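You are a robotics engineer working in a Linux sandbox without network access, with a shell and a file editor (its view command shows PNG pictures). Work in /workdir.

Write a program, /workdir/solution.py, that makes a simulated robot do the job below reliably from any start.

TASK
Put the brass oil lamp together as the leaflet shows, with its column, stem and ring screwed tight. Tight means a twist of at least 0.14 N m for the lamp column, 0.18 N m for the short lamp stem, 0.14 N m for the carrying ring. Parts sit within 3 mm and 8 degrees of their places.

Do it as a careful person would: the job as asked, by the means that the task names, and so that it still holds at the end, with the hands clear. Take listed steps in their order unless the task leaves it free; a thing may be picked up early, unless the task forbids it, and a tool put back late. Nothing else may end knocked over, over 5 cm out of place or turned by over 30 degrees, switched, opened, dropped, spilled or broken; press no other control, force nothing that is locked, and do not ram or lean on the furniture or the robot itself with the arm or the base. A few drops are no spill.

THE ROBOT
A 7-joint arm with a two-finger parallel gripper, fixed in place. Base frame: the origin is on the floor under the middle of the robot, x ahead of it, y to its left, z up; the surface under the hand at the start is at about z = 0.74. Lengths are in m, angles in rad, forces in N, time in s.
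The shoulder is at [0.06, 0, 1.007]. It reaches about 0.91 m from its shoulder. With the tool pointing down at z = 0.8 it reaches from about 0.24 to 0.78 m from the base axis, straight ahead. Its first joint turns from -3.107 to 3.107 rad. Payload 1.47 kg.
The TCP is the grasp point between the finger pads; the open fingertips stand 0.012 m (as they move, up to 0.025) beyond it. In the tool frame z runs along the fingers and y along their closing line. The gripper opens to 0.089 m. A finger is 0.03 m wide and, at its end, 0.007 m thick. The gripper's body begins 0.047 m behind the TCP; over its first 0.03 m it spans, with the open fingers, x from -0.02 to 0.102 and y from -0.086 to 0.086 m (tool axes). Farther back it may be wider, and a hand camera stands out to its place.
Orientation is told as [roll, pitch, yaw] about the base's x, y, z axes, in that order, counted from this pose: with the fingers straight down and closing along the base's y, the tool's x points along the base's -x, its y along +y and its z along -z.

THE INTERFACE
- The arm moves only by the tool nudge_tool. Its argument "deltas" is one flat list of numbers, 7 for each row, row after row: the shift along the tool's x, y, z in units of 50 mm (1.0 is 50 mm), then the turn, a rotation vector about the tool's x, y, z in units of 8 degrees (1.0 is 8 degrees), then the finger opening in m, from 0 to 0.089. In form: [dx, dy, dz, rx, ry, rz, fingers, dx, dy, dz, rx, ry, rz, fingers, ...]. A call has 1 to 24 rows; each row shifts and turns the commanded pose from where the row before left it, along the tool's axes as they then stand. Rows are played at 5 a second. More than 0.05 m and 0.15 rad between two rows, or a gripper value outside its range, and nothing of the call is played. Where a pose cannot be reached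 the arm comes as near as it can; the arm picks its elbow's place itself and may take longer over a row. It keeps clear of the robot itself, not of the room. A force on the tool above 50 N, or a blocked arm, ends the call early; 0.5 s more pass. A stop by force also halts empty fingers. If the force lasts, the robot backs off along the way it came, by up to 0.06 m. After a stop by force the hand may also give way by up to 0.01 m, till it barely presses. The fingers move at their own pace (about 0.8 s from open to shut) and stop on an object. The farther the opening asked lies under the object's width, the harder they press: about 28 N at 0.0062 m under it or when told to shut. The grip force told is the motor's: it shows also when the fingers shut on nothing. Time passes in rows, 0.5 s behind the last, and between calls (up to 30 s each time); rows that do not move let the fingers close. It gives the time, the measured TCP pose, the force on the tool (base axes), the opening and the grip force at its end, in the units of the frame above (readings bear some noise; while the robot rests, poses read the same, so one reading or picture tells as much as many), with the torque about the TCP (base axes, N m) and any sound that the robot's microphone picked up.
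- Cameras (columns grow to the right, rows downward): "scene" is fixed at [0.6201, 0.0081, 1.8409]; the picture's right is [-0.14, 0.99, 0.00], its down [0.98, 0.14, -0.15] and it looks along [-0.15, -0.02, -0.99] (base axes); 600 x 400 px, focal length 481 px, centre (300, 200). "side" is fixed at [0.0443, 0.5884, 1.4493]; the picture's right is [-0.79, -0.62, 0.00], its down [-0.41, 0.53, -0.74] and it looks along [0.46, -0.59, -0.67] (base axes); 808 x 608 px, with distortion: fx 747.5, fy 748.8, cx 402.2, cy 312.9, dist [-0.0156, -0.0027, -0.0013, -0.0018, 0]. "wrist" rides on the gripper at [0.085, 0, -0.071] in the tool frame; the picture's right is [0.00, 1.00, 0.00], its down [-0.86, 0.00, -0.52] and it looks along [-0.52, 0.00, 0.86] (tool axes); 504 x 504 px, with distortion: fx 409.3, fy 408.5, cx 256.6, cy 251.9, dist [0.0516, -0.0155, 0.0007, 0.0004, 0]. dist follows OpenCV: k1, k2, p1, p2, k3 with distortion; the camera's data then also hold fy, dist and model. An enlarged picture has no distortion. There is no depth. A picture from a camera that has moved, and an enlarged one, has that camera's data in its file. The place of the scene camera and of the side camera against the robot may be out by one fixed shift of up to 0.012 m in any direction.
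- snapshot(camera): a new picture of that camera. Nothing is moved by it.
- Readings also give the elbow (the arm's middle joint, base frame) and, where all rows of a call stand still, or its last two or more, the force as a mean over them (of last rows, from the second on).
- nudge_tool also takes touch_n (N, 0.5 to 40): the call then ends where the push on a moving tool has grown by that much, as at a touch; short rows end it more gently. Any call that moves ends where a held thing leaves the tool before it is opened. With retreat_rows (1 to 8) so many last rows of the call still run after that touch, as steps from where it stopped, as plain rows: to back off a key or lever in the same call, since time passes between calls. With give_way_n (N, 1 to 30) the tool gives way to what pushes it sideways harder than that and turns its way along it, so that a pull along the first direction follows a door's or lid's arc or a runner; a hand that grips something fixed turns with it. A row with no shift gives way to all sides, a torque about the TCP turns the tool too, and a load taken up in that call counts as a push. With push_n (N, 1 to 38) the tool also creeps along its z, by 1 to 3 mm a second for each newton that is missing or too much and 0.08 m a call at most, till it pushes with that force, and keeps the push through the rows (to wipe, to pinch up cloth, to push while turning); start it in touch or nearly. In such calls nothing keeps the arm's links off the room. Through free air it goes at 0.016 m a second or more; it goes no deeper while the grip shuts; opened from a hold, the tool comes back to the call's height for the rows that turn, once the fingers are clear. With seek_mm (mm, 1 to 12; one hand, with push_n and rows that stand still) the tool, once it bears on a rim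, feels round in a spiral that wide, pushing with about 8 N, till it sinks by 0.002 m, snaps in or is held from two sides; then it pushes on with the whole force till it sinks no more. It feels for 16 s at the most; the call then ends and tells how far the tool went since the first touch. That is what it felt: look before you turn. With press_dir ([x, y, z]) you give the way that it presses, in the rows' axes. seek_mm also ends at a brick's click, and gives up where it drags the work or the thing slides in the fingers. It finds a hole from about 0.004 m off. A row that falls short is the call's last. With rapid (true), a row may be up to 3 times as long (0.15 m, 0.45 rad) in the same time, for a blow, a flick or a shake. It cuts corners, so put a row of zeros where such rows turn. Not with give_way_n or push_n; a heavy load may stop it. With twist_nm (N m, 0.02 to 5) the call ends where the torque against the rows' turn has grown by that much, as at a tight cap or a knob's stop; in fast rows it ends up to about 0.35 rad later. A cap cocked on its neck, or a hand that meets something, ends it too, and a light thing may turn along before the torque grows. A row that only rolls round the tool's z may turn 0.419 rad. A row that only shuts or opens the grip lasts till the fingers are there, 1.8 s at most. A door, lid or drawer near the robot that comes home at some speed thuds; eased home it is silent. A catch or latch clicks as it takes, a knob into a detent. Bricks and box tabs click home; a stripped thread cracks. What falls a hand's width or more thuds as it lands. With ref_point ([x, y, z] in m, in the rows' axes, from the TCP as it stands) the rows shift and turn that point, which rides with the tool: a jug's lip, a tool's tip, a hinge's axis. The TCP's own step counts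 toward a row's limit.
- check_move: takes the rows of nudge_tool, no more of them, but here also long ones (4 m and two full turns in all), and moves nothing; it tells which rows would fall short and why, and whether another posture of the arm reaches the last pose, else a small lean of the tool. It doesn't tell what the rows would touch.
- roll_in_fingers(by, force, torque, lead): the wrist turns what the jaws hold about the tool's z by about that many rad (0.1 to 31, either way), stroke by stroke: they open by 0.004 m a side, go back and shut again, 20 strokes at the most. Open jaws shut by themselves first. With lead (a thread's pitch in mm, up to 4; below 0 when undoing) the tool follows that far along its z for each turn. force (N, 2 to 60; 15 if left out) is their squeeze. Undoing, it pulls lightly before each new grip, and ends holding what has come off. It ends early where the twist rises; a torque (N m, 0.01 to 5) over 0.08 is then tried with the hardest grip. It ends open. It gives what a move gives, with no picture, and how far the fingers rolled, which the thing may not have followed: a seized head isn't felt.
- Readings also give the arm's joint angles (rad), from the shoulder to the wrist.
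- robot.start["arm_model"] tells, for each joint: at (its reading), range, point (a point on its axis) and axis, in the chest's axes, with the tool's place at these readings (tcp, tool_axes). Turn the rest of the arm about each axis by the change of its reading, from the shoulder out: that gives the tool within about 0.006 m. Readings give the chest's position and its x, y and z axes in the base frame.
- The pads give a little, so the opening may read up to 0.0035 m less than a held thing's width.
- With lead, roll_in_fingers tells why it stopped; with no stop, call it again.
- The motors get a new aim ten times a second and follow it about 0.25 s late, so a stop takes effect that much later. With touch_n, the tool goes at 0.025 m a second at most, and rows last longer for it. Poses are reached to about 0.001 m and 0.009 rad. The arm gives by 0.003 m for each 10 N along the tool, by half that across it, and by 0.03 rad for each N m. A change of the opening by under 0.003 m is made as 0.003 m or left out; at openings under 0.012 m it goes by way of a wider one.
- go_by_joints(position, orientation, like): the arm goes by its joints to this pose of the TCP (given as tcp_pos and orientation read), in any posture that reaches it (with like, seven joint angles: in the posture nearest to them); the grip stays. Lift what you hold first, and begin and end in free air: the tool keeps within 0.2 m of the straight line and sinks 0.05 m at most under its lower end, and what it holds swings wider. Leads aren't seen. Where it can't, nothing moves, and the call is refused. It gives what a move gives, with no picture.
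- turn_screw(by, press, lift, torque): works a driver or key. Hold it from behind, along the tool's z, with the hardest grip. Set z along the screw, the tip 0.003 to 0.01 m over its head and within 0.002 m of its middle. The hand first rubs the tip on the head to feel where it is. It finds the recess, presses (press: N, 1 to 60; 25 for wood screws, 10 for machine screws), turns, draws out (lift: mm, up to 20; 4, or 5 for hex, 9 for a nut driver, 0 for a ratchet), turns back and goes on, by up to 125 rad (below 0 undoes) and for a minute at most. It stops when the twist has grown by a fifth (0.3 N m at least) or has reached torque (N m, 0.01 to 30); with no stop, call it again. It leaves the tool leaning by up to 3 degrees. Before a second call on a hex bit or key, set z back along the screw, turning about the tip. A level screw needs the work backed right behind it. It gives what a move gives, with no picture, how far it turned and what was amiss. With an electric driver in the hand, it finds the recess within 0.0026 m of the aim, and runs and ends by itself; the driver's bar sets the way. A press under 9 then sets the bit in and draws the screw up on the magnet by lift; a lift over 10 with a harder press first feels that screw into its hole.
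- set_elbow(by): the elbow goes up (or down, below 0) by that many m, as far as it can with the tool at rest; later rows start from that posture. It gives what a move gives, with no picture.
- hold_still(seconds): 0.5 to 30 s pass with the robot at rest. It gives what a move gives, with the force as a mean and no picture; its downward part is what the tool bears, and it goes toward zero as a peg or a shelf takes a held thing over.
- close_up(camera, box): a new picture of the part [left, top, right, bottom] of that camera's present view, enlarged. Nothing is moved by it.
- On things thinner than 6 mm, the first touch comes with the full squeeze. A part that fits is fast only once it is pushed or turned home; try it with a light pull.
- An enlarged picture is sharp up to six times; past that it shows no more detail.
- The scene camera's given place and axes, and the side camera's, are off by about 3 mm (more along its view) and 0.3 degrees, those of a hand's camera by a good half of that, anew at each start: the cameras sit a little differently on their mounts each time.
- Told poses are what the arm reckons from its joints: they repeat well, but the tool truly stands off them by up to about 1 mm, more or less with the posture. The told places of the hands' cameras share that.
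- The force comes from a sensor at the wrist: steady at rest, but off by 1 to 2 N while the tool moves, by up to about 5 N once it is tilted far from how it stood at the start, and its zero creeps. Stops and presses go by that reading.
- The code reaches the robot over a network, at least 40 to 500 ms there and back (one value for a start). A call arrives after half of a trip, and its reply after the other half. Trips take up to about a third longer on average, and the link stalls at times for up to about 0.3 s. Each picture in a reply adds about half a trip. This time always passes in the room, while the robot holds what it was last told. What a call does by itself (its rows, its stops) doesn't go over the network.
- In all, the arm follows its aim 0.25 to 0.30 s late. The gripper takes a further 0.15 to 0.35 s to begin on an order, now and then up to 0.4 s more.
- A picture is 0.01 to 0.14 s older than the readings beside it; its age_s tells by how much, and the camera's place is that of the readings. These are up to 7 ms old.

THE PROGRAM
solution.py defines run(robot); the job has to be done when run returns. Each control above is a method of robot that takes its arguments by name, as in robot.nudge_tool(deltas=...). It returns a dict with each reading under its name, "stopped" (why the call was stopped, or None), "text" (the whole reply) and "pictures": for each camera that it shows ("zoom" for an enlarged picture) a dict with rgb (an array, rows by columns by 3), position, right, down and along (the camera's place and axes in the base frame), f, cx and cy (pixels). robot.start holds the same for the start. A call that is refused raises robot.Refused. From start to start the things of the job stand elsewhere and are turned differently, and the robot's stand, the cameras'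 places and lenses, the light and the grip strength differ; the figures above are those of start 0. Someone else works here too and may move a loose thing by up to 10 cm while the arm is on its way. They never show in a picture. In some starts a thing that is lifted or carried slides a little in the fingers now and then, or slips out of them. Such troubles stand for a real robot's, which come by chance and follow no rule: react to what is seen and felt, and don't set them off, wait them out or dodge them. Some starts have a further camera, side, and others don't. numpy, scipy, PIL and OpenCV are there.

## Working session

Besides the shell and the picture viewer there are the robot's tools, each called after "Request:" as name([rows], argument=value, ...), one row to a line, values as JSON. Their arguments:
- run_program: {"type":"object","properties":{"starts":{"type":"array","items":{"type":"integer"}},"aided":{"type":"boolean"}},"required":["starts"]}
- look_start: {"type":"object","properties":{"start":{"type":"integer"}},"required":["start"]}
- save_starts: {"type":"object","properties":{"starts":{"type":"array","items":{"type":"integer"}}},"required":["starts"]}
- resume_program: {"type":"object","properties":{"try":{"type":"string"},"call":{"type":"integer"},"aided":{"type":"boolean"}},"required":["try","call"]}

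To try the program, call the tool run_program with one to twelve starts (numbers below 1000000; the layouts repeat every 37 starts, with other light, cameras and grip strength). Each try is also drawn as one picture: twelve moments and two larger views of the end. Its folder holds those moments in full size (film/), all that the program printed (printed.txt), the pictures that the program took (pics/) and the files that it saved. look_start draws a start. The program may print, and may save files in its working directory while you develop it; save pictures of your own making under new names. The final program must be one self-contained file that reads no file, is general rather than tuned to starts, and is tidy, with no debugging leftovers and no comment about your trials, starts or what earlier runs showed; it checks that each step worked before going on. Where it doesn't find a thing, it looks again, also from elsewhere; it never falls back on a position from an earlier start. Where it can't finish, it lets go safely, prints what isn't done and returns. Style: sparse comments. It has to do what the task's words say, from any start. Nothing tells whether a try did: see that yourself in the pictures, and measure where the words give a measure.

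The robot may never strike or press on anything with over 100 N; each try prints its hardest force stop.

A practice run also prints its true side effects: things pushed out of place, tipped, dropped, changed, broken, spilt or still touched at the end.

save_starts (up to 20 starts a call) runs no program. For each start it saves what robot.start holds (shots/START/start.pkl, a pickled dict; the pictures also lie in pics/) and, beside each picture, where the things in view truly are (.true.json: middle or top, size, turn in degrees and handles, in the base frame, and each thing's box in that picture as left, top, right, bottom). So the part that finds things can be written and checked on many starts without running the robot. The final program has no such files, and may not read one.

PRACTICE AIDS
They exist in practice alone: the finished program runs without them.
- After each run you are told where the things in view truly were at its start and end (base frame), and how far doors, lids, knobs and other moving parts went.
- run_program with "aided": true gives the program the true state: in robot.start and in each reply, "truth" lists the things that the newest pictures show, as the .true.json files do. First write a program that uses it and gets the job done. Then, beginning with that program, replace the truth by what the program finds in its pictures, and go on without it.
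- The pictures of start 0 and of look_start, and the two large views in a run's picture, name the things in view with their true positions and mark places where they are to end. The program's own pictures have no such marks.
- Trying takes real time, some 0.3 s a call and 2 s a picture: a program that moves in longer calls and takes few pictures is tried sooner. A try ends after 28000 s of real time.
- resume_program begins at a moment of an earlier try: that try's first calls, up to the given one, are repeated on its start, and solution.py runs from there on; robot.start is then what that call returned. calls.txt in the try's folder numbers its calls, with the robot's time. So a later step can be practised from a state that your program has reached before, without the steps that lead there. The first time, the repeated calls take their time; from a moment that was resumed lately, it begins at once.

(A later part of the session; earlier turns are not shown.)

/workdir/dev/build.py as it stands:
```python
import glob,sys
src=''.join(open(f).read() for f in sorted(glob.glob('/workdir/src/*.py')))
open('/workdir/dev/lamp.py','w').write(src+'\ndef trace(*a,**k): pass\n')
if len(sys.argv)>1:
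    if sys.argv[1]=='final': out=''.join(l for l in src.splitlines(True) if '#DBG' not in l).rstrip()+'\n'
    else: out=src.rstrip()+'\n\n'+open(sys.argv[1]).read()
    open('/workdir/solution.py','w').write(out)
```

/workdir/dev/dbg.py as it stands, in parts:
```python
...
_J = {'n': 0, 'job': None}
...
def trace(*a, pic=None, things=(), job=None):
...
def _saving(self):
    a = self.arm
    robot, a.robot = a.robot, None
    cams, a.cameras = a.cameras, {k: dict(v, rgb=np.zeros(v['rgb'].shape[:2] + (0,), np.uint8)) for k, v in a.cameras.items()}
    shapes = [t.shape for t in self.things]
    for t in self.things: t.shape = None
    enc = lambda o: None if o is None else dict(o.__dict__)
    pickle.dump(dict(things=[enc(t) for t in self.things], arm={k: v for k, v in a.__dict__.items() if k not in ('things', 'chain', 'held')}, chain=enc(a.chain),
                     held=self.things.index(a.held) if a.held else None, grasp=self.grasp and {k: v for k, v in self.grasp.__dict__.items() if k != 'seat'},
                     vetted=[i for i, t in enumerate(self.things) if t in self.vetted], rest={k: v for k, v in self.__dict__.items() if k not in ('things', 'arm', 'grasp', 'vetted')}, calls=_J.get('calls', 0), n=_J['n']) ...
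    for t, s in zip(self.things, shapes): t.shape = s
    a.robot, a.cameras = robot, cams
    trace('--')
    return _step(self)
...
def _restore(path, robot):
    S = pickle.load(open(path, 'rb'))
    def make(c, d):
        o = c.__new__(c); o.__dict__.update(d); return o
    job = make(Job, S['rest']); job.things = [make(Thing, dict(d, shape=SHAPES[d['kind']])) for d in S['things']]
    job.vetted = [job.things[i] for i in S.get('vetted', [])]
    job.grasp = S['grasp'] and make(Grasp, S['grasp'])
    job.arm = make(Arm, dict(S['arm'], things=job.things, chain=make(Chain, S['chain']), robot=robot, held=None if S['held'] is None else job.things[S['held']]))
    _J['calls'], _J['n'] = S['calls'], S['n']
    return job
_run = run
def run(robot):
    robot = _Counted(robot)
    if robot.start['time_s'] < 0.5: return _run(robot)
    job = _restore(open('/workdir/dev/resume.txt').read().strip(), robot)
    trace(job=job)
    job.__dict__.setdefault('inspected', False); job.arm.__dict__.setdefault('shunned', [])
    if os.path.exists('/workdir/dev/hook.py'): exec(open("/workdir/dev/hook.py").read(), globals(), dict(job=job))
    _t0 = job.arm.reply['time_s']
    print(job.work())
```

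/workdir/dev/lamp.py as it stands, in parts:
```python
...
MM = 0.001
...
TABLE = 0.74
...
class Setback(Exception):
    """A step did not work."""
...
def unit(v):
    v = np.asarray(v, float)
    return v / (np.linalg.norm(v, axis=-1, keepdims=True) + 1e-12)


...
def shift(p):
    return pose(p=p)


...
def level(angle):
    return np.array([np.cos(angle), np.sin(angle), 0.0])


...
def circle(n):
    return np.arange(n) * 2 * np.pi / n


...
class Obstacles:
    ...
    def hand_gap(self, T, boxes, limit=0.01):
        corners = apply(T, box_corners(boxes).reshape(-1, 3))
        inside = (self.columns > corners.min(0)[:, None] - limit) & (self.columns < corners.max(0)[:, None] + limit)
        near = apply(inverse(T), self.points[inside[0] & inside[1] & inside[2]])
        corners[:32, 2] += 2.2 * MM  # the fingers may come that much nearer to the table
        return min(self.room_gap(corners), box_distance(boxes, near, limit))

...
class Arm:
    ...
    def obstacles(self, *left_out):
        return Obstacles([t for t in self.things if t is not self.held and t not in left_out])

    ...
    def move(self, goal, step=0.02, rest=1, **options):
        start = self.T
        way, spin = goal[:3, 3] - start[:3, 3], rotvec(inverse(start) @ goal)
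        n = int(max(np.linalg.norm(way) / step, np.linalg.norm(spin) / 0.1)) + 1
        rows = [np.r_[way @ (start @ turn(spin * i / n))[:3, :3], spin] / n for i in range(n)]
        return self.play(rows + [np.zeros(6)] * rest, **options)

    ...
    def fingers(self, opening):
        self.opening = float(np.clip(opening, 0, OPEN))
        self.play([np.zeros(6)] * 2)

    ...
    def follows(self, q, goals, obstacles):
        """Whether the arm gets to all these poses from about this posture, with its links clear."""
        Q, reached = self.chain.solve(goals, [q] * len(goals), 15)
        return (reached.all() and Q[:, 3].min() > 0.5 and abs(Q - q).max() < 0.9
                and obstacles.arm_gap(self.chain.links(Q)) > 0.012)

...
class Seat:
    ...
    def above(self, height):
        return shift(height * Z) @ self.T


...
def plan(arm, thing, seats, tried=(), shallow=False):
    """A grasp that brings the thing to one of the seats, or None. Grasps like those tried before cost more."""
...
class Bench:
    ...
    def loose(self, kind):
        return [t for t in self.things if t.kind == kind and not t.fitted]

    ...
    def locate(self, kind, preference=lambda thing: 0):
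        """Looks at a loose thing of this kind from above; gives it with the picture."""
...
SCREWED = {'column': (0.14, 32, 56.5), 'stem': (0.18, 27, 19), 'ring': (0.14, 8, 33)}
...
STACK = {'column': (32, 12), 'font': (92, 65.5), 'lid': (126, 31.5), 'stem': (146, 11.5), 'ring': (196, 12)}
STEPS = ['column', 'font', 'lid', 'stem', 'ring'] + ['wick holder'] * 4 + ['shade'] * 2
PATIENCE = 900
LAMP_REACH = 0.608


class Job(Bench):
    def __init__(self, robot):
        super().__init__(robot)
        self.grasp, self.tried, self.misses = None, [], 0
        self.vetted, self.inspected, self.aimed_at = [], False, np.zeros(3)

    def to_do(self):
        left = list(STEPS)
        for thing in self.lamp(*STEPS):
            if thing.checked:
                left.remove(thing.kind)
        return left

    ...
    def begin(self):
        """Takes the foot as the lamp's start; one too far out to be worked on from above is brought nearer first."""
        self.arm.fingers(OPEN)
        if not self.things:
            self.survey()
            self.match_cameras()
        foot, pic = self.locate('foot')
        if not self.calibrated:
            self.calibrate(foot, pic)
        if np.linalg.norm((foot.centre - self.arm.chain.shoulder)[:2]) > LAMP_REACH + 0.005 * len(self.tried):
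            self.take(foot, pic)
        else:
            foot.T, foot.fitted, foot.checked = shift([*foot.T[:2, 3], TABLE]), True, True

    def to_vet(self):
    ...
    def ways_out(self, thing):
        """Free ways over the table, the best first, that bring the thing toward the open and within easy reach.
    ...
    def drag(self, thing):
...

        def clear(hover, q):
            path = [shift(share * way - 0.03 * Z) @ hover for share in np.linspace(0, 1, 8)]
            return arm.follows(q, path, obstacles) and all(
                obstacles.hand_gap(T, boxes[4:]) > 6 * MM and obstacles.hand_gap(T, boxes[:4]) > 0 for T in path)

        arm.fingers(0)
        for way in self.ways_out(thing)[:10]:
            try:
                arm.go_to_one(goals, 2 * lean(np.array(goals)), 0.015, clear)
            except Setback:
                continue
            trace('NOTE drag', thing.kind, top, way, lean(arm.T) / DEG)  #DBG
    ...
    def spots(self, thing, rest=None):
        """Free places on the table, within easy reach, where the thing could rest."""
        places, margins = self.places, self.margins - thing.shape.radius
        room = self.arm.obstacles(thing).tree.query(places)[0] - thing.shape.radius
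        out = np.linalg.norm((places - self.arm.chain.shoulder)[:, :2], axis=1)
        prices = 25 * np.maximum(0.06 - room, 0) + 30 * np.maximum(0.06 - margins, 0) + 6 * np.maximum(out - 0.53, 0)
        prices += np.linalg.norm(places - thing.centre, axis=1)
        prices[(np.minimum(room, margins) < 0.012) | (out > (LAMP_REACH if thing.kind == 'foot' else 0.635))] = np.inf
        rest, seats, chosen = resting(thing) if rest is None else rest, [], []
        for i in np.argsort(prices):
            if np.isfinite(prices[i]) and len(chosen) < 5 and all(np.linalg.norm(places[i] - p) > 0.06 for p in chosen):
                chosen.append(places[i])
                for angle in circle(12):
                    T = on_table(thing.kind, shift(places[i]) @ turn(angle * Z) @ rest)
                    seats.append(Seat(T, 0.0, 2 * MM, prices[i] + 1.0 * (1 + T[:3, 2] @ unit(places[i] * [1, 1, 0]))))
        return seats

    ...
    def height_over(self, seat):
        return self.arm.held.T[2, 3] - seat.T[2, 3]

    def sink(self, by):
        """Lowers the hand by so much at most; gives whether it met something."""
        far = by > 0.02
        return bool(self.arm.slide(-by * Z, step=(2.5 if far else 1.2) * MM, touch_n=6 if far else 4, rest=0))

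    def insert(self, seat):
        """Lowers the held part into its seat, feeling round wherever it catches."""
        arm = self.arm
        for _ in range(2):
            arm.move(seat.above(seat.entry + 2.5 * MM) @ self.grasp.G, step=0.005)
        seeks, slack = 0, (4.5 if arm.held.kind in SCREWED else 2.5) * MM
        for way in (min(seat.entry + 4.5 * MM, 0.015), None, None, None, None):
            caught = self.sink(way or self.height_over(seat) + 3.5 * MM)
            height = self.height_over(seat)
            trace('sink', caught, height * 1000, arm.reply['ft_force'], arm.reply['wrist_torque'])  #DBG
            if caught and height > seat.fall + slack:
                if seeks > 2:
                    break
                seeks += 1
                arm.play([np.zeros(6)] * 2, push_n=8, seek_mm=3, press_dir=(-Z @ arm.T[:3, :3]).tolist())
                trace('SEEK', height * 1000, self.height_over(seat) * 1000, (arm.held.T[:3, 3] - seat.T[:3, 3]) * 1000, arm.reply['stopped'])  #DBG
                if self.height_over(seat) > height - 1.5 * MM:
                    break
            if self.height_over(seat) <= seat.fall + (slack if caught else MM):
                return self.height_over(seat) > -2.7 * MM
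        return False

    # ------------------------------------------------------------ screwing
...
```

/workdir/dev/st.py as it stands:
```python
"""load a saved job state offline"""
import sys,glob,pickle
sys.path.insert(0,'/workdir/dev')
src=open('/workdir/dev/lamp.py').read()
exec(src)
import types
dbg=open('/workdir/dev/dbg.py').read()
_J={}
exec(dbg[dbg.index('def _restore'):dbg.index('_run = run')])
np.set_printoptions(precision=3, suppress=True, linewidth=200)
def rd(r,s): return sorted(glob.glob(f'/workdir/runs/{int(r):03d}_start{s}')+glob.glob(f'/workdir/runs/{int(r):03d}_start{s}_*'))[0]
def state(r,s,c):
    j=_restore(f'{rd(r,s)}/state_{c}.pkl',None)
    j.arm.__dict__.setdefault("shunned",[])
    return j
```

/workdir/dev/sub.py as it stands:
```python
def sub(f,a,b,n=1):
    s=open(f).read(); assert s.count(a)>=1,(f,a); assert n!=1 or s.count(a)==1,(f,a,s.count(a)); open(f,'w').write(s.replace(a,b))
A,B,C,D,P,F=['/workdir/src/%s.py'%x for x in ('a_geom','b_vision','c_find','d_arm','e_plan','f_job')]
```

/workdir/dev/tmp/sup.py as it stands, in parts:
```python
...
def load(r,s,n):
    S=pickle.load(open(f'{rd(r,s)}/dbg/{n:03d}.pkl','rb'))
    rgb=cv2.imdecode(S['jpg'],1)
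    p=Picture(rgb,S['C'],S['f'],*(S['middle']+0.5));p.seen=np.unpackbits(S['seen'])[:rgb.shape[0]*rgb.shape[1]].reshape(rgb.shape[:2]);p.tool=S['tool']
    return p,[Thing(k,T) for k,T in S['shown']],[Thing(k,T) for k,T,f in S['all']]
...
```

View /workdir/view/a.png

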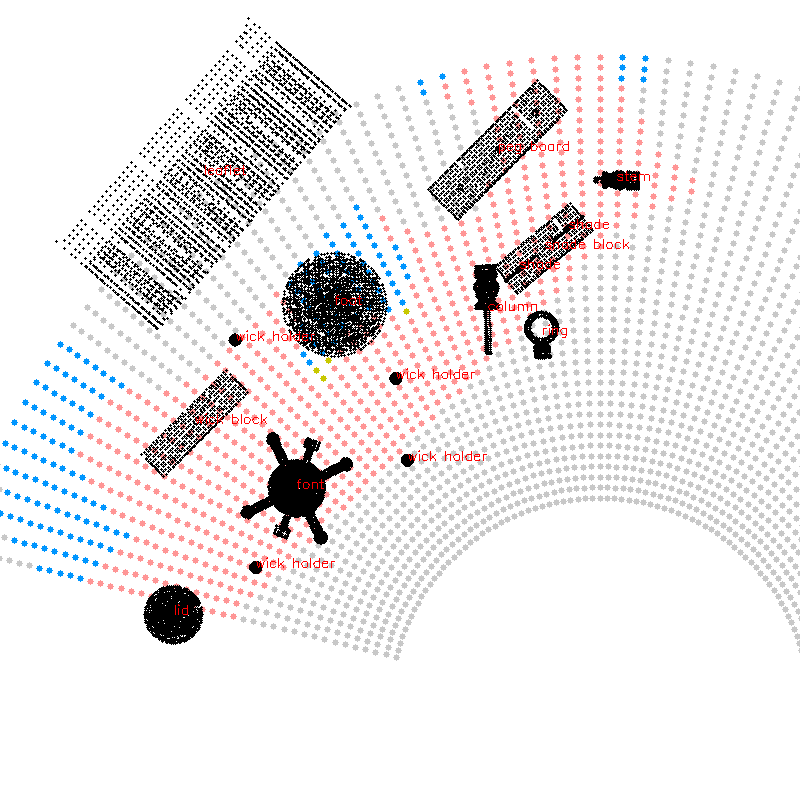

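```bash
cd /workdir/dev; rm -rf tmp/src_063; cp -r ../src tmp/src_063; python3 - <<'E'
from sub import *
sub('/workdir/dev/dbg.py',"rest={k: v for k, v in self.__dict__.items() if k not in ('things', 'arm', 'grasp', 'vetted')}","rest=dict({k: v for k, v in self.__dict__.items() if k not in ('things', 'arm', 'grasp', 'vetted')}, refuted=[])")
sub('/workdir/dev/dbg.py',"    _J['calls'], _J['n'] = S['calls'], S['n']\n","    _J['calls'], _J['n'] = S['calls'], S['n']\n    job.__dict__.setdefault('site', None)\n")
sub(F,"LAMP_REACH = 0.608\n","""LAMP_REACH = 0.608
PROBES = [r * MM * level(angle + np.pi / 2) for r, n in ((0, 1), (1.0, 6), (2.0, 10)) for angle in circle(n)]
""")
sub(F,"""        self.grasp, self.tried, self.misses = None, [], 0
""","""        self.grasp, self.tried, self.misses, self.site = None, [], 0, None
""")
sub(F,"""        if np.linalg.norm((foot.centre - self.arm.chain.shoulder)[:2]) > LAMP_REACH + 0.005 * len(self.tried):
            self.take(foot, pic)
        else:
            foot.T, foot.fitted, foot.checked = shift([*foot.T[:2, 3], TABLE]), True, True
""","""        if self.distance(foot.centre) < LAMP_REACH:
            foot.T, foot.fitted, foot.checked, self.site = shift([*foot.T[:2, 3], TABLE]), True, True, None
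        elif self.spots(foot):
            self.take(foot, pic)
        else:
            self.make_room(foot)

    def distance(self, points):
        return np.linalg.norm((points - self.arm.chain.shoulder)[..., :2], axis=-1)

    def make_room(self, foot):
        \"\"\"Chooses the site within reach where least is in the foot's way, and takes a part away from there.\"\"\"
        places, needed = self.places, foot.shape.radius + 0.02
        others = [t for t in self.things if t is not foot]
        blocked = np.array([cKDTree(t.points).query(places)[0] < needed for t in others])
        prices = [t.shape.radius if t.kind in STEPS else np.inf for t in others]
        prices = np.where(blocked.T, prices, 0).sum(1) + 0.03 * np.linalg.norm(places - foot.centre, axis=1)
        prices[(self.margins < needed) | (self.distance(places) > LAMP_REACH)] = np.inf
        if not np.isfinite(prices.min()):
            self.stale = True
            raise Setback('there is no room for the foot within reach')
        self.site, part = places[prices.argmin()], others[blocked[:, prices.argmin()].argmax()]
        trace('NOTE room', self.site, prices.min(), part.kind, part.centre)  #DBG
        self.take(*self.locate(part.kind, lambda t: -np.linalg.norm(t.centre - part.centre)))
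""")
sub(F,"""        out = np.linalg.norm((places - self.arm.chain.shoulder)[:, :2], axis=1)
        prices = 25 *""","""        if self.site is not None and thing.kind != 'foot':
            room = np.minimum(room, np.linalg.norm(places - self.site, axis=1) - 0.1 - thing.shape.radius)
        out = self.distance(places)
        prices = 25 *""")
sub(F,"""        \"\"\"Lowers the held part into its seat, feeling round wherever it catches.\"\"\"
        arm = self.arm
        for _ in range(2):
            arm.move(seat.above(seat.entry + 2.5 * MM) @ self.grasp.G, step=0.005)
        seeks, slack = 0, (4.5 if arm.held.kind in SCREWED else 2.5) * MM
        for way in (min(seat.entry + 4.5 * MM, 0.015), None, None, None, None):
            caught = self.sink(way or self.height_over(seat) + 3.5 * MM)
            height = self.height_over(seat)
            trace('sink', caught, height * 1000, arm.reply['ft_force'], arm.reply['wrist_torque'])  #DBG
            if caught and height > seat.fall + slack:
                if seeks > 2:
                    break
                seeks += 1
""","""        \"\"\"Gives whether the held part went into its seat.

        Feeling round on a beak would drag the lamp along, so there a part that catches is lifted and tried beside.
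        \"\"\"
        central = self.arm.held.kind in STACK
        for offset in PROBES[:1 if central else None]:
            if offset.any(): trace('PROBE', offset * 1000)  #DBG
            for _ in range(2):
                self.arm.move(seat.above(seat.entry + 2.5 * MM) @ shift(offset) @ self.grasp.G, step=0.005)
            if self.lower(seat, seeks=3 * central):
                return self.height_over(seat) > -2.7 * MM
        return False

    def lower(self, seat, seeks):
        \"\"\"Lowers the held part, feeling round at most so often where it catches; gives whether it got down.\"\"\"
        arm = self.arm
        slack = (4.5 if arm.held.kind in SCREWED else 2.5) * MM
        for way in (min(seat.entry + 4.5 * MM, 0.015), None, None, None, None):
            caught = self.sink(way or self.height_over(seat) + 3.5 * MM)
            height = self.height_over(seat)
            trace('sink', caught, height * 1000, arm.reply['ft_force'], arm.reply['wrist_torque'], (arm.held.T[:2, 3] - seat.T[:2, 3]) * 1000)  #DBG
            if caught and height > seat.fall + slack:
                if not seeks:
                    break
                seeks -= 1
""")
sub(F,"""            if self.height_over(seat) <= seat.fall + (slack if caught else MM):
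                return self.height_over(seat) > -2.7 * MM
        return False
""","""            if self.height_over(seat) <= seat.fall + (slack if caught else MM):
                return True
        return False
""")
sub(F,"""        def clear(hover, q):
            path = [shift(share * way - 0.03 * Z) @ hover for share in np.linspace(0, 1, 8)]
            return arm.follows(q, path, obstacles) and all(
                obstacles.hand_gap(T, boxes[4:]) > 6 * MM and obstacles.hand_gap(T, boxes[:4]) > 0 for T in path)

        arm.fingers(0)
        for way in self.ways_out(thing)[:10]:
""","""        def clear(hover, q):
            \"\"\"On a long way the fingers must stay clear even if they slip off the thing, down to the table.\"\"\"
            path = [shift(share * way - 0.03 * Z) @ hover for share in np.linspace(0, 1, 12)]
            slip = shift((TABLE - top[2]) * (np.linalg.norm(way) > 0.046) * Z)
            return arm.follows(q, path, obstacles) and all(
                obstacles.hand_gap(T, boxes[4:]) > 6 * MM and obstacles.hand_gap(slip @ T, boxes[:4]) > 0 for T in path)

        arm.fingers(0)
        ways = self.ways_out(thing)
        for way in ways[:10] + [0.03 * unit(way) for way in ways[:4]]:
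""")
E
cd ..; python3 dev/build.py dev/dbg.py; awk 'length>120 && !/#DBG/' src/*.py; cd dev; cat > tmp/i5.py <<'E'
import sys; sys.path.insert(0,'/workdir/dev')
from st import *
import st
st.trace=lambda *a,**k: print(*a)
j=state(63,79,40)
foot=j.loose('foot')[0]; foot.T=shift([0.636,0.379,TABLE])
print(len(j.spots(foot)))
j.locate=lambda kind,pref: (max(j.loose(kind),key=pref),None)
def take(t,p):
    s=j.spots(t); print('take',t.kind,t.centre,{tuple(np.round(x.T[:3,3],3).tolist()):round(x.price,2) for x in s}); g=plan(j.arm,t,s); t.T=g.seat.T; print('->',t.centre)
j.take=take
j.make_room(foot)
s=j.spots(foot); print({tuple(np.round(x.T[:3,3],3).tolist()):round(x.price,2) for x in s}); take(foot,None)
E
python3 tmp/i5.py; ls ../runs/063_start75/state_4* ../runs/063_start75/state_6* ../runs/063_start60/state_4* ../runs/063_start74/state_[34]?? ../runs/063_start74/state_{3,4}??.pkl ../runs/063_start78/state_4??.pkl ../runs/063_start62/state_4??.pkl 2>/dev/null | sed 's/.*runs.//' | tr '\n' ' '
```

```text
0
NOTE room [0.557 0.336 0.752] 0.021439388073955953 wick holder [0.531 0.292 0.759]
take wick holder [0.531 0.292 0.759] {(0.505, 0.18, 0.74): np.float64(1.72), (0.187, 0.509, 0.74): np.float64(1.87), (0.349, 0.345, 0.74): np.float64(1.89), (0.463, 0.232, 0.74): np.float64(2.08), (0.463, 0.233, 0.74): np.float64(2.08), (0.255, 0.439, 0.74): np.float64(2.18)}
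plan wick holder 1.9137719362783627 13
-> [0.505 0.18  0.759]
{(0.569, 0.318, 0.74): np.float64(1.51), (0.518, 0.286, 0.74): np.float64(2.21), (0.533, 0.369, 0.74): np.float64(2.48), (0.586, 0.256, 0.74): np.float64(2.62)}
take foot [0.636 0.379 0.762] {(0.569, 0.318, 0.74): np.float64(1.51), (0.518, 0.286, 0.74): np.float64(2.21), (0.533, 0.369, 0.74): np.float64(2.48), (0.586, 0.256, 0.74): np.float64(2.62)}
plan foot 2.529144238017247 13
-> [0.569 0.318 0.762]
063_start60/state_400.pkl 063_start60/state_404.pkl 063_start60/state_418.pkl 063_start60/state_43.pkl 063_start60/state_434.pkl 063_start60/state_439.pkl 063_start60/state_452.pkl 063_start60/state_464.pkl 063_start60/state_467.pkl 063_start60/state_48.pkl 063_start60/state_481.pkl 063_start60/state_495.pkl 063_start60/state_498.pkl 063_start62/state_404.pkl 063_start62/state_418.pkl 063_start62/state_421.pkl 063_start62/state_434.pkl 063_start62/state_448.pkl 063_start62/state_451.pkl 063_start62/state_463.pkl 063_start62/state_488.pkl 063_start62/state_491.pkl 063_start74/state_302.pkl 063_start74/state_313.pkl 063_start74/state_326.pkl 063_start74/state_329.pkl 063_start74/state_343.pkl 063_start74/state_357.pkl 063_start74/state_360.pkl 063_start74/state_371.pkl 063_start74/state_385.pkl 063_start74/state_389.pkl 063_start74/state_401.pkl 063_start74/state_416.pkl 063_start74/state_421.pkl 063_start74/state_434.pkl 063_start74/state_455.pkl 063_start74/state_458.pkl 063_start74/state_470.pkl 063_start74/state_485.pkl 063_start74/state_488.pkl 063_start75/state_41.pkl 063_start75/state_410.pkl 063_start75/state_423.pkl 063_start75/state_427.pkl 063_start75/state_441.pkl 063_start75/state_457.pkl 063_start75/state_462.pkl 063_start75/state_475.pkl 063_start75/state_492.pkl 063_start75/state_495.pkl 063_start75/state_600.pkl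 063_start75/state_614.pkl 063_start75/state_621.pkl 063_start75/state_629.pkl 063_start75/state_641.pkl 063_start75/state_656.pkl 063_start75/state_659.pkl 063_start75/state_66.pkl 063_start75/state_670.pkl 063_start75/state_677.pkl 063_start75/state_687.pkl 063_start75/state_698.pkl 063_start78/state_405.pkl 063_start78/state_408.pkl 063_start78/state_420.pkl 063_start78/state_433.pkl 063_start78/state_436.pkl 063_start78/state_447.pkl 063_start78/state_461.pkl 063_start78/state_466.pkl 063_start78/state_477.pkl 063_start78/state_492.pkl 063_start78/state_498.pkl 
```

```bash
cd /workdir/dev; python3 - <<'E'
from sub import *
sub('/workdir/dev/dbg.py',"    job = _restore(open('/workdir/dev/resume.txt').read().strip(), robot)\n",
"""    _off = lambda p: abs(np.subtract(pickle.load(open(p, 'rb'))['arm']['reply']['joint angles'], robot.start['joint angles'])).sum()
    job = _restore(min(open('/workdir/dev/resume.txt').read().split(), key=_off), robot)
""")
E
cat > resume.txt <<'E'
/workdir/runs/063_start75/state_441.pkl
/workdir/runs/063_start60/state_418.pkl
/workdir/runs/063_start74/state_401.pkl
/workdir/runs/063_start78/state_477.pkl
/workdir/runs/063_start62/state_463.pkl
E
cat > hook.py <<'E'
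job._n0 = len(job.to_do())
def _todo(self, _old=Job.to_do):
    left = _old(self)
    if len(left) < self._n0:
        self.inspected = True
        return []
    return left
Job.to_do = _todo
E
cd ..; python3 dev/build.py dev/dbg.py; sed -n '440,443p' runs/063_start75/calls.txt | cut -c1-150
```

```text
440 672.0 s nudge_tool
441 672.1 s close_up
442 674.2 s go_by_joints
443 675.6 s go_by_joints
```

Request:
resume_program(try="063_start75", call=441)

```text
start 75: the program ran to its end; ended at 694 s after 20 calls; force stops 0; side effects: none; picture: runs/064_start75/film.png
truly, at the start (base frame, m): lamp foot middle [0.474, -0.226, 0.762], turned -145.0 degrees; four-beaked oil font middle [0.306, -0.029, 0.758], turned 178.0 degrees; wick holder middle [0.587, -0.083, 0.758], turned 164.0 degrees; wick holder middle [0.464, -0.07, 0.758], turned -159.0 degrees; wick holder middle [0.438, 0.337, 0.758], turned 20.0 degrees; wick holder middle [0.742, 0.181, 0.758], turned -61.0 degrees; font lid middle [0.378, 0.122, 0.75], turned -19.0 degrees; lamp shade middle [0.276, -0.304, 0.793], turned -76.0 degrees; lamp shade middle [0.297, -0.391, 0.793], turned -76.0 degrees; lamp column middle [0.496, -0.393, 0.757], turned -137.0 degrees; short lamp stem middle [0.553, -0.571, 0.765], turned 96.0 degrees; carrying ring middle [0.589, -0.402, 0.755], turned 76.0 degrees; shade block middle [0.286, -0.347, 0.751], turned -76.0 degrees; peg board middle [0.542, -0.475, 0.751], turned -92.0 degrees
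truly, at the end (base frame, m): lamp foot middle [0.474, -0.226, 0.762], turned -146.0 degrees; four-beaked oil font middle [0.474, -0.226, 0.85], turned -113.0 degrees; wick holder middle [0.546, -0.196, 0.875], turned 153.0 degrees; wick holder middle [0.402, -0.255, 0.875], turned 166.0 degrees; wick holder middle [0.504, -0.298, 0.875], turned -75.0 degrees; wick holder middle [0.445, -0.154, 0.875], turned -53.0 degrees; font lid middle [0.474, -0.226, 0.876], turned -60.0 degrees; lamp shade middle [0.276, -0.304, 0.793], turned -76.0 degrees; lamp shade middle [0.297, -0.391, 0.793], turned -76.0 degrees; lamp column middle [0.474, -0.226, 0.835], turned -75.0 degrees; short lamp stem middle [0.474, -0.226, 0.917], turned -96.0 degrees; carrying ring middle [0.474, -0.226, 0.969], turned -25.0 degrees; leaflet middle [0.733, -0.111, 0.873], turned -90.0 degrees; wick block middle [0.54, 0.13, 0.749], turned -90.0 degrees; shade block middle [0.286, -0.347, 0.751], turned -76.0 degrees; peg board middle [0.542, -0.475, 0.751], turned -92.0 degrees
None
```

Request:
resume_program(try="063_start60", call=418)

```text
start 60: the program ran to its end; ended at 798 s after 20 calls; force stops 0; side effects: lamp ring on the floor; picture: runs/065_start60/film.png
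truly, at the start (base frame, m): lamp foot middle [0.536, 0.169, 0.762], turned 105.0 degrees; four-beaked oil font middle [0.318, 0.33, 0.758], turned -56.0 degrees; wick holder middle [0.221, 0.383, 0.758], turned 51.0 degrees; wick holder middle [0.49, 0.501, 0.758], turned -24.0 degrees; wick holder middle [0.368, 0.118, 0.758], turned 170.0 degrees; wick holder middle [0.575, 0.313, 0.758], turned -135.0 degrees; font lid middle [0.253, 0.468, 0.75], turned 142.0 degrees; lamp shade middle [0.687, 0.01, 0.793], turned -47.0 degrees; lamp shade middle [0.748, -0.055, 0.793], turned -47.0 degrees; lamp column middle [0.725, -0.135, 0.756], turned -107.0 degrees; short lamp stem middle [0.592, -0.028, 0.753], turned -134.0 degrees; carrying ring middle [0.908, 0.065, 0.748], turned 159.0 degrees; wick block middle [0.396, 0.509, 0.749], turned -45.0 degrees
truly, at the end (base frame, m): lamp foot middle [0.536, 0.169, 0.762], turned 105.0 degrees; four-beaked oil font middle [0.537, 0.169, 0.85], turned -53.0 degrees; wick holder middle [0.221, 0.383, 0.758], turned 51.0 degrees; wick holder middle [0.49, 0.501, 0.758], turned -24.0 degrees; wick holder middle [0.548, 0.246, 0.875], turned 178.0 degrees; wick holder middle [0.575, 0.313, 0.758], turned -135.0 degrees; font lid middle [0.537, 0.169, 0.876], turned 90.0 degrees; lamp shade middle [0.687, 0.01, 0.793], turned -47.0 degrees; lamp shade middle [0.748, -0.055, 0.793], turned -47.0 degrees; lamp column middle [0.536, 0.169, 0.835], turned 93.0 degrees; short lamp stem middle [0.536, 0.169, 0.917], turned 98.0 degrees; carrying ring middle [0.282, -0.107, 0.008], turned 34.0 degrees; peg board middle [0.815, 0.17, 0.751], turned -48.0 degrees; shade block middle [0.718, -0.023, 0.751], turned -47.0 degrees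; leaflet middle [0.817, 0.424, 0.873], turned -51.0 degrees
None
```

Request:
resume_program(try="063_start74", call=401)

```text
start 74: the program ran to its end; ended at 714 s after 19 calls; force stops 0; side effects: none; picture: runs/066_start74/film.png
truly, at the start (base frame, m): lamp foot middle [0.471, -0.073, 0.762], turned -82.0 degrees; four-beaked oil font middle [0.404, 0.13, 0.758], turned 153.0 degrees; wick holder middle [0.425, 0.27, 0.758], turned -57.0 degrees; wick holder middle [0.636, -0.009, 0.758], turned 161.0 degrees; wick holder middle [0.62, 0.044, 0.758], turned 42.0 degrees; wick holder middle [0.595, -0.015, 0.758], turned -99.0 degrees; font lid middle [0.452, 0.348, 0.75], turned -162.0 degrees; lamp shade middle [0.455, -0.234, 0.793], turned -62.0 degrees; lamp shade middle [0.497, -0.313, 0.793], turned -62.0 degrees; lamp column middle [0.629, -0.176, 0.755], turned 49.0 degrees; short lamp stem middle [0.588, -0.454, 0.754], turned -133.0 degrees; carrying ring middle [0.342, -0.364, 0.748], turned 68.0 degrees; wick block middle [0.59, 0.23, 0.749], turned -90.0 degrees
truly, at the end (base frame, m): lamp foot middle [0.471, -0.072, 0.762], turned -82.0 degrees; four-beaked oil font middle [0.471, -0.073, 0.85], turned 70.0 degrees; wick holder middle [0.438, -0.003, 0.875], turned -107.0 degrees; wick holder middle [0.401, -0.106, 0.875], turned 113.0 degrees; wick holder middle [0.505, -0.143, 0.875], turned -9.0 degrees; wick holder middle [0.542, -0.04, 0.875], turned -91.0 degrees; font lid middle [0.471, -0.073, 0.876], turned 152.0 degrees; lamp shade middle [0.455, -0.234, 0.793], turned -62.0 degrees; lamp shade middle [0.497, -0.313, 0.793], turned -62.0 degrees; lamp column middle [0.471, -0.072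, 0.835], turned 45.0 degrees; short lamp stem middle [0.471, -0.072, 0.917], turned -110.0 degrees; carrying ring middle [0.471, -0.072, 0.969], turned 160.0 degrees; shade block middle [0.476, -0.273, 0.751], turned -62.0 degrees; wick block middle [0.59, 0.23, 0.749], turned -90.0 degrees; peg board middle [0.621, -0.302, 0.751], turned -82.0 degrees
None
```

Request:
resume_program(try="063_start78", call=477)

```text
start 78: the program ran to its end; ended at 801 s after 20 calls; force stops 0; side effects: none; picture: runs/067_start78/film.png
truly, at the start (base frame, m): lamp foot middle [0.614, 0.256, 0.762], turned -32.0 degrees; four-beaked oil font middle [0.246, 0.464, 0.758], turned -112.0 degrees; wick holder middle [0.433, 0.346, 0.758], turned -28.0 degrees; wick holder middle [0.531, 0.339, 0.758], turned -17.0 degrees; wick holder middle [0.574, 0.493, 0.758], turned -119.0 degrees; wick holder middle [0.494, 0.406, 0.758], turned 36.0 degrees; font lid middle [0.37, 0.256, 0.75], turned 68.0 degrees; lamp shade middle [0.604, 0.059, 0.793], turned -40.0 degrees; lamp shade middle [0.673, 0.002, 0.793], turned -40.0 degrees; lamp column middle [0.787, 0.135, 0.767], turned 29.0 degrees; short lamp stem middle [0.769, 0.052, 0.754], turned 12.0 degrees; carrying ring middle [0.857, 0.235, 0.748], turned -177.0 degrees; shade block middle [0.639, 0.03, 0.751], turned -40.0 degrees
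truly, at the end (base frame, m): lamp foot middle [0.526, 0.208, 0.762], turned -33.0 degrees; four-beaked oil font middle [0.527, 0.208, 0.85], turned -38.0 degrees; wick holder middle [0.536, 0.13, 0.875], turned -46.0 degrees; wick holder middle [0.516, 0.286, 0.875], turned -15.0 degrees; wick holder middle [0.45, 0.198, 0.875], turned 164.0 degrees; wick holder middle [0.604, 0.217, 0.875], turned 54.0 degrees; font lid middle [0.527, 0.208, 0.876], turned 44.0 degrees; lamp shade middle [0.604, 0.059, 0.793], turned -40.0 degrees; lamp shade middle [0.673, 0.002, 0.793], turned -40.0 degrees; lamp column middle [0.526, 0.208, 0.835], turned 135.0 degrees; short lamp stem middle [0.526, 0.208, 0.917], turned 66.0 degrees; carrying ring middle [0.526, 0.208, 0.969], turned -174.0 degrees; shade block middle [0.639, 0.03, 0.751], turned -40.0 degrees; wick block middle [0.431, 0.545, 0.749], turned -45.0 degrees; leaflet middle [0.727, 0.604, 0.873], turned -45.0 degrees; peg board middle [0.82, 0.113, 0.751], turned -45.0 degrees
None
```

Request:
resume_program(try="063_start62", call=463)

```text
start 62: the program ran to its end; ended at 738 s after 19 calls; force stops 0; side effects: none; picture: runs/068_start62/film.png
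truly, at the start (base frame, m): lamp foot middle [0.516, 0.244, 0.762], turned 65.0 degrees; four-beaked oil font middle [0.384, 0.375, 0.758], turned -140.0 degrees; wick holder middle [0.475, 0.631, 0.758], turned -29.0 degrees; wick holder middle [0.233, 0.673, 0.758], turned -160.0 degrees; wick holder middle [0.592, 0.383, 0.758], turned -39.0 degrees; wick holder middle [0.373, 0.52, 0.758], turned -168.0 degrees; font lid middle [0.209, 0.52, 0.75], turned 163.0 degrees; lamp shade middle [0.651, 0.146, 0.793], turned -71.0 degrees; lamp shade middle [0.68, 0.061, 0.793], turned -71.0 degrees; lamp column middle [0.563, 0.017, 0.756], turned 173.0 degrees; short lamp stem middle [0.867, -0.006, 0.754], turned -127.0 degrees; carrying ring middle [0.866, 0.163, 0.753], turned 110.0 degrees; shade block middle [0.666, 0.103, 0.751], turned -71.0 degrees
truly, at the end (base frame, m): lamp foot middle [0.516, 0.243, 0.762], turned 66.0 degrees; four-beaked oil font middle [0.516, 0.243, 0.85], turned -23.0 degrees; wick holder middle [0.444, 0.215, 0.875], turned -31.0 degrees; wick holder middle [0.545, 0.17, 0.875], turned 137.0 degrees; wick holder middle [0.488, 0.316, 0.875], turned 17.0 degrees; wick holder middle [0.589, 0.272, 0.875], turned -171.0 degrees; font lid middle [0.516, 0.243, 0.876], turned 110.0 degrees; lamp shade middle [0.577, 0.217, 0.9], turned -113.0 degrees; lamp shade middle [0.68, 0.061, 0.793], turned -71.0 degrees; lamp column middle [0.516, 0.243, 0.835], turned 124.0 degrees; short lamp stem middle [0.516, 0.243, 0.917], turned -55.0 degrees; carrying ring middle [0.516, 0.243, 0.969], turned -174.0 degrees; shade block middle [0.665, 0.103, 0.751], turned -71.0 degrees; peg board middle [0.792, 0.168, 0.751], turned -62.0 degrees
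None
```

```bash
cd /workdir; for r in 064 065 066 067 068; do echo == $r; cat runs/${r}_*/trace.txt | grep -av " -- \|stopped" | cut -c1-170; done; grep -a "ring" runs/063_start60/trace.txt | grep -av "turned\|sits" | cut -c1-170
```

```text
== 064
 677.8 c447 hold wick holder 0.9787 0.9787 [-0.561 -0.022  0.055] [-0.006  0.606  0.   ] 0.0144 #70
 679.6 c450 hold wick holder 0.9644 0.9644 [-0.263 -0.     0.319] [ 0.046  0.2   -0.   ] 0.0144 #71
 679.6 c450 target 0.9132 [2.157 0.58  0.461] [ 0.254 -0.257 -1.252] [-0.353 -0.124 -0.03   2.327 -0.003  0.939 -0.272] #72
 685.7 c453 sink False 0.04618 [-1.   0.4  1.6] [-0.03 -0.08  0.01] [-0.191 -0.236] 
 693.4 c461 track 0.8728 [-0.206 -0.534  0.   ] 
 693.4 c461 font turned 0.8446 -1.439 0 
 693.4 c461 ring turned 0.8776 -3.726 0 
 693.4 c461 sits wick holder 0.9627 [-1.619 -1.064  0.242] [-0.469  0.537  0.006] #73
== 065
 778.0 c424 hold wick holder 0.946 0.946 [-0.063 -0.037 -0.017] [-0.175 -0.147  0.031] 0.0147 #57
 780.6 c427 hold wick holder 0.9674 0.9674 [ 0.046  0.023 -0.056] [-0.119 -0.001  0.021] 0.0147 #58
 780.6 c427 target 0.8647 [ 1.541 -0.124  0.083] [ 0.119 -0.357 -0.763] [ 0.45   0.426  0.019  1.593 -0.002  1.297  0.07 ] #59
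 788.0 c430 sink False 0.2502 [-0.5 -0.1  1.1] [ 0.03 -0.03 -0.02] [-0.276 -0.487] 
 796.9 c438 track 0.8439 [-0.434  0.13  -0.   ] 
 796.9 c438 font turned 0.8634 -0.7264 0 
 796.9 c438 ring turned 0.588 20.28 90 
 796.9 c438 sits wick holder 0.9622 [-0.652 -0.171 -0.098] [0.048 0.587 0.   ] #60
== 066
 693.5 c406 hold wick holder 0.9028 0.9028 [-0.318 -0.136  0.389] [-0.246  0.083 -0.013] 0.0148 #62
 696.0 c409 hold wick holder 0.9422 0.9422 [-0.164  0.016  0.185] [-0.067  0.151 -0.01 ] 0.0148 #63
 696.0 c409 target 0.6992 [-1.079 -1.759 -0.274] [ 0.067 -0.058 -0.009] [-0.309 -0.302  0.01   2.492  0.005  0.965 -1.529] #64
 704.3 c412 sink True -0.4799 [ 0.2 -0.7  0.6] [ 0.02 -0.03 -0.02] [-0.377 -0.191] 
 713.0 c420 track 0.6226 [-1.385 -1.581 -0.   ] 
 713.0 c420 font turned 0.7714 -0.3716 0 
 713.0 c420 ring turned 0.9406 -0.7641 0 
 713.0 c420 sits wick holder 0.9409 [ 1.88   1.11  -1.548] [-0.353 -0.426  0.   ] #65
== 067
 781.5 c482 hold wick holder 0.9721 0.9721 [-0.234 -0.015  0.261] [-0.028  0.143  0.   ] 0.0147 #74
 783.7 c485 hold wick holder 0.9558 0.9558 [-0.197 -0.015  0.242] [ 0.019  0.115 -0.001] 0.0147 #75
 783.7 c485 target 0.951 [ 0.931  0.669 -0.182] [ 0.297  0.026 -0.035] [ 0.45  -0.051  0.021  2.25  -0.002  0.941 -0.272] #76
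 790.5 c488 sink True 0.03648 [-0.2 -0.8 -0.2] [ 0.1  -0.04  0.01] [ 0.033 -0.168] 
 800.6 c497 track 0.9012 [ 0.643 -0.305 -0.   ] 
 800.6 c497 font turned 0.8685 -0.05776 0 
 800.6 c497 ring turned 0.9681 -0.0437 0 
 800.6 c497 sits wick holder 0.9833 [-0.366 -0.097 -0.481] [-0.095 -0.267  0.001] #77
== 068
 720.7 c467 hold shade 0.9771 0.9771 [-0.039  0.013  0.143] [ 0.103  0.075 -0.049] 0.0556 #73
 722.6 c470 hold shade 0.9716 0.9716 [-0.035  0.01   0.041] [-0.032 -0.044 -0.027] 0.0556 #74
 722.6 c470 target 0.9303 [-0.11   1.295 -0.179] [-0.046 -0.298 -0.111] [ 0.433  0.305 -0.042  1.655  0.007  1.182  0.798] #75
 728.8 c473 sink False 3.518 [ 0.  -0.1  0. ] [ 0.1   0.01 -0.01] [-0.435 -0.397] 
 730.6 c474 sink True 1.218 [ 0.1 -0.3  0.9] [ 0.08  0.02 -0.01] [-0.435 -0.397] 
 732.1 c476 NOTE tipped 0.9688 0.1685 #76
 737.5 c482 track 0.7977 [0.48  0.461 0.   ] 
 737.5 c482 font turned 0.8425 -0.1138 0 
 737.5 c482 ring turned 0.9211 0.9131 0 
 737.5 c482 sits shade 0.9644 [-0.686 -0.654 -0.641] [-0.412  0.017  0.087] #77
  68.0 c38 locate ring 0.9438 [0.908 0.065 0.749] 96.93 #3
  68.0 c38 NOTE vet ring [0.908 0.065 0.749] inf inf 
  68.0 c38 plan ring inf 0 
  68.0 c38 plan ring inf 0 
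  76.2 c40 NOTE drag ring [0.902 0.049 0.762] [-0.078 -0.071  0.   ] 56.09 
  92.7 c47 doubtful [('ring', 0.28, array([ 0.83 , -0.006,  0.749])), ('ring', 0.9, array([ 0.848, -0.004,  0.749]))] #4
  92.7 c48 locate ring 0.9214 [ 0.849 -0.004  0.749] 95.75 #5
  92.7 c48 NOTE vet ring [ 0.849 -0.004  0.749] 5.103 5.103 
  98.6 c51 locate ring 0.9173 [ 0.848 -0.004  0.749] 97.14 #6
  98.6 c51 NOTE vet ring [ 0.848 -0.004  0.749] 5.366 5.366 
 496.0 c272 locate ring 0.9324 [ 0.848 -0.004  0.749] 97.14 #39
 496.0 c272 plan ring inf 0 
 496.0 c272 plan ring 7.079 3 
 502.1 c275 pick ring 0.9457 [ 0.323  0.271 -0.448] lean 23.38 [-0.011  0.004] 0.0475 [-0.115  1.086  0.105  0.927  0.227  0.826 -0.946] #40
 510.8 c279 SETBACK the ring slipped out of the fingers 
 537.3 c296 locate ring 0.9172 [ 0.851 -0.002  0.749] 96.99 #42
 537.3 c296 plan ring inf 0 
 537.3 c296 plan ring 8.77 0 
 542.9 c299 pick ring 0.9235 [ 0.105  0.203 -0.326] lean 23.3 [-0.011  0.004] 0.0475 [-0.115  1.112  0.112  0.881  0.213  0.848 -0.939] #43
 555.2 c305 SETBACK the fingers missed the ring 
 557.4 c308 locate ring 0.9267 [ 0.851 -0.002  0.749] 96.99 #44
 557.4 c308 plan ring inf 0 
 557.4 c308 plan ring 7.572 3 
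 564.5 c311 pick ring 0.9644 [-0.017 -0.232 -0.361] lean 14.58 [-0.004  0.005] 0.0218 [-0.017  1.082 -0.035  0.88   0.021  0.925  1.806] #45
 574.6 c316 hold ring 0.9894 0.9894 [ 0.274 -0.109 -0.051] [-0.208  0.137 -0.091] 0.0213 #46
 587.2 c321 put down ring [0.462 0.338 0.748] 
 595.5 c327 locate ring 0.9292 [0.461 0.338 0.749] 97.32 #47
 595.5 c327 plan ring 4.777 13 
 608.0 c332 pick ring 0.9296 [ 0.453 -0.476 -0.383] lean 7.671 [0.008 0.005] 0.0475 [ 1.166  0.328 -0.464  2.178  0.255  0.548  2.934] #48
 617.2 c337 hold ring 0.9543 0.9543 [-0.084 -0.351 -0.127] [0.11  0.043 0.31 ] 0.048 #49
 624.6 c342 hold ring 0.9099 0.9099 [-0.498 -0.211  0.334] [0.182 2.761 0.603] 0.0477 #50
 628.1 c345 hold ring 0.9294 0.9294 [ 0.114  0.02  -0.084] [0.122 0.323 0.148] 0.0477 #51
 736.4 c397 NOTE tight ring True 0.243 -0.01 [0.16 0.17 0.19 0.21 0.23 0.21 0.21 0.36] 
```

```bash
cd /workdir/dev; cat >> hook.py <<'E'
def _aim(self, seat, _old=Job.aim):
    _old(self, seat)
    rng = np.random.default_rng(int(time.time() * 1000) % 100000)
    err = rng.uniform(1.5, 2.6) * MM * level(rng.uniform(0, 6.28))
    trace('ERROR', err * 1000)
    seat.T = seat.T @ shift(err)
Job.aim = _aim
E
```

```text
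(no output)
```

Request:
resume_program(try="063_start75", call=441)

```text
start 75: the program ran to its end; ended at 705 s after 26 calls; force stops 0; side effects: none; picture: runs/069_start75/film.png
truly, at the start (base frame, m): lamp foot middle [0.474, -0.226, 0.762], turned -145.0 degrees; four-beaked oil font middle [0.306, -0.029, 0.758], turned 178.0 degrees; wick holder middle [0.587, -0.083, 0.758], turned 164.0 degrees; wick holder middle [0.464, -0.07, 0.758], turned -159.0 degrees; wick holder middle [0.438, 0.337, 0.758], turned 20.0 degrees; wick holder middle [0.742, 0.181, 0.758], turned -61.0 degrees; font lid middle [0.378, 0.122, 0.75], turned -19.0 degrees; lamp shade middle [0.276, -0.304, 0.793], turned -76.0 degrees; lamp shade middle [0.297, -0.391, 0.793], turned -76.0 degrees; lamp column middle [0.496, -0.393, 0.757], turned -137.0 degrees; short lamp stem middle [0.553, -0.571, 0.765], turned 96.0 degrees; carrying ring middle [0.589, -0.402, 0.755], turned 76.0 degrees; shade block middle [0.286, -0.347, 0.751], turned -76.0 degrees; peg board middle [0.542, -0.475, 0.751], turned -92.0 degrees
truly, at the end (base frame, m): lamp foot middle [0.474, -0.226, 0.762], turned -146.0 degrees; four-beaked oil font middle [0.474, -0.226, 0.85], turned -113.0 degrees; wick holder middle [0.546, -0.196, 0.875], turned 153.0 degrees; wick holder middle [0.402, -0.255, 0.875], turned 166.0 degrees; wick holder middle [0.504, -0.298, 0.875], turned -75.0 degrees; wick holder middle [0.445, -0.154, 0.875], turned -53.0 degrees; font lid middle [0.474, -0.226, 0.876], turned -60.0 degrees; lamp shade middle [0.276, -0.304, 0.793], turned -76.0 degrees; lamp shade middle [0.297, -0.391, 0.793], turned -76.0 degrees; lamp column middle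 [0.474, -0.226, 0.835], turned -75.0 degrees; short lamp stem middle [0.474, -0.226, 0.917], turned -96.0 degrees; carrying ring middle [0.474, -0.226, 0.969], turned -25.0 degrees; leaflet middle [0.733, -0.111, 0.873], turned -90.0 degrees; wick block middle [0.54, 0.13, 0.749], turned -90.0 degrees; shade block middle [0.286, -0.347, 0.751], turned -76.0 degrees; peg board middle [0.542, -0.475, 0.751], turned -92.0 degrees
None
```

Request:
resume_program(try="063_start74", call=401)

```text
start 74: the program ran to its end; ended at 781 s after 67 calls; force stops 0; side effects: none; picture: runs/070_start74/film.png
truly, at the start (base frame, m): lamp foot middle [0.471, -0.073, 0.762], turned -82.0 degrees; four-beaked oil font middle [0.404, 0.13, 0.758], turned 153.0 degrees; wick holder middle [0.425, 0.27, 0.758], turned -57.0 degrees; wick holder middle [0.636, -0.009, 0.758], turned 161.0 degrees; wick holder middle [0.62, 0.044, 0.758], turned 42.0 degrees; wick holder middle [0.595, -0.015, 0.758], turned -99.0 degrees; font lid middle [0.452, 0.348, 0.75], turned -162.0 degrees; lamp shade middle [0.455, -0.234, 0.793], turned -62.0 degrees; lamp shade middle [0.497, -0.313, 0.793], turned -62.0 degrees; lamp column middle [0.629, -0.176, 0.755], turned 49.0 degrees; short lamp stem middle [0.588, -0.454, 0.754], turned -133.0 degrees; carrying ring middle [0.342, -0.364, 0.748], turned 68.0 degrees; wick block middle [0.59, 0.23, 0.749], turned -90.0 degrees
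truly, at the end (base frame, m): lamp foot middle [0.471, -0.072, 0.762], turned -82.0 degrees; four-beaked oil font middle [0.471, -0.073, 0.85], turned 70.0 degrees; wick holder middle [0.438, -0.003, 0.875], turned -107.0 degrees; wick holder middle [0.401, -0.105, 0.875], turned 114.0 degrees; wick holder middle [0.505, -0.143, 0.875], turned -9.0 degrees; wick holder middle [0.543, -0.04, 0.875], turned -91.0 degrees; font lid middle [0.471, -0.072, 0.876], turned 152.0 degrees; lamp shade middle [0.455, -0.234, 0.793], turned -62.0 degrees; lamp shade middle [0.497, -0.313, 0.793], turned -62.0 degrees; lamp column middle [0.471, -0.072, 0.835], turned 45.0 degrees; short lamp stem middle [0.471, -0.072, 0.917], turned -110.0 degrees; carrying ring middle [0.471, -0.072, 0.969], turned 160.0 degrees; shade block middle [0.476, -0.273, 0.751], turned -62.0 degrees; wick block middle [0.59, 0.23, 0.749], turned -90.0 degrees; peg board middle [0.621, -0.302, 0.751], turned -82.0 degrees
Setback: the wick holder does not sit in its place.
None
```

Request:
resume_program(try="063_start78", call=477)

```text
start 78: the program ran to its end; ended at 802 s after 20 calls; force stops 0; side effects: none; picture: runs/071_start78/film.png
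truly, at the start (base frame, m): lamp foot middle [0.614, 0.256, 0.762], turned -32.0 degrees; four-beaked oil font middle [0.246, 0.464, 0.758], turned -112.0 degrees; wick holder middle [0.433, 0.346, 0.758], turned -28.0 degrees; wick holder middle [0.531, 0.339, 0.758], turned -17.0 degrees; wick holder middle [0.574, 0.493, 0.758], turned -119.0 degrees; wick holder middle [0.494, 0.406, 0.758], turned 36.0 degrees; font lid middle [0.37, 0.256, 0.75], turned 68.0 degrees; lamp shade middle [0.604, 0.059, 0.793], turned -40.0 degrees; lamp shade middle [0.673, 0.002, 0.793], turned -40.0 degrees; lamp column middle [0.787, 0.135, 0.767], turned 29.0 degrees; short lamp stem middle [0.769, 0.052, 0.754], turned 12.0 degrees; carrying ring middle [0.857, 0.235, 0.748], turned -177.0 degrees; shade block middle [0.639, 0.03, 0.751], turned -40.0 degrees
truly, at the end (base frame, m): lamp foot middle [0.526, 0.208, 0.762], turned -33.0 degrees; four-beaked oil font middle [0.527, 0.208, 0.85], turned -38.0 degrees; wick holder middle [0.536, 0.13, 0.875], turned -46.0 degrees; wick holder middle [0.516, 0.286, 0.875], turned -15.0 degrees; wick holder middle [0.449, 0.197, 0.875], turned 164.0 degrees; wick holder middle [0.604, 0.218, 0.875], turned 54.0 degrees; font lid middle [0.527, 0.208, 0.876], turned 44.0 degrees; lamp shade middle [0.604, 0.059, 0.793], turned -40.0 degrees; lamp shade middle [0.673, 0.002, 0.793], turned -40.0 degrees; lamp column middle [0.526, 0.208, 0.835], turned 135.0 degrees; short lamp stem middle [0.526, 0.208, 0.917], turned 66.0 degrees; carrying ring middle [0.526, 0.208, 0.969], turned -174.0 degrees; shade block middle [0.639, 0.03, 0.751], turned -40.0 degrees; wick block middle [0.431, 0.545, 0.749], turned -45.0 degrees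; peg board middle [0.82, 0.113, 0.751], turned -45.0 degrees; leaflet middle [0.727, 0.604, 0.873], turned -45.0 degrees
None
```

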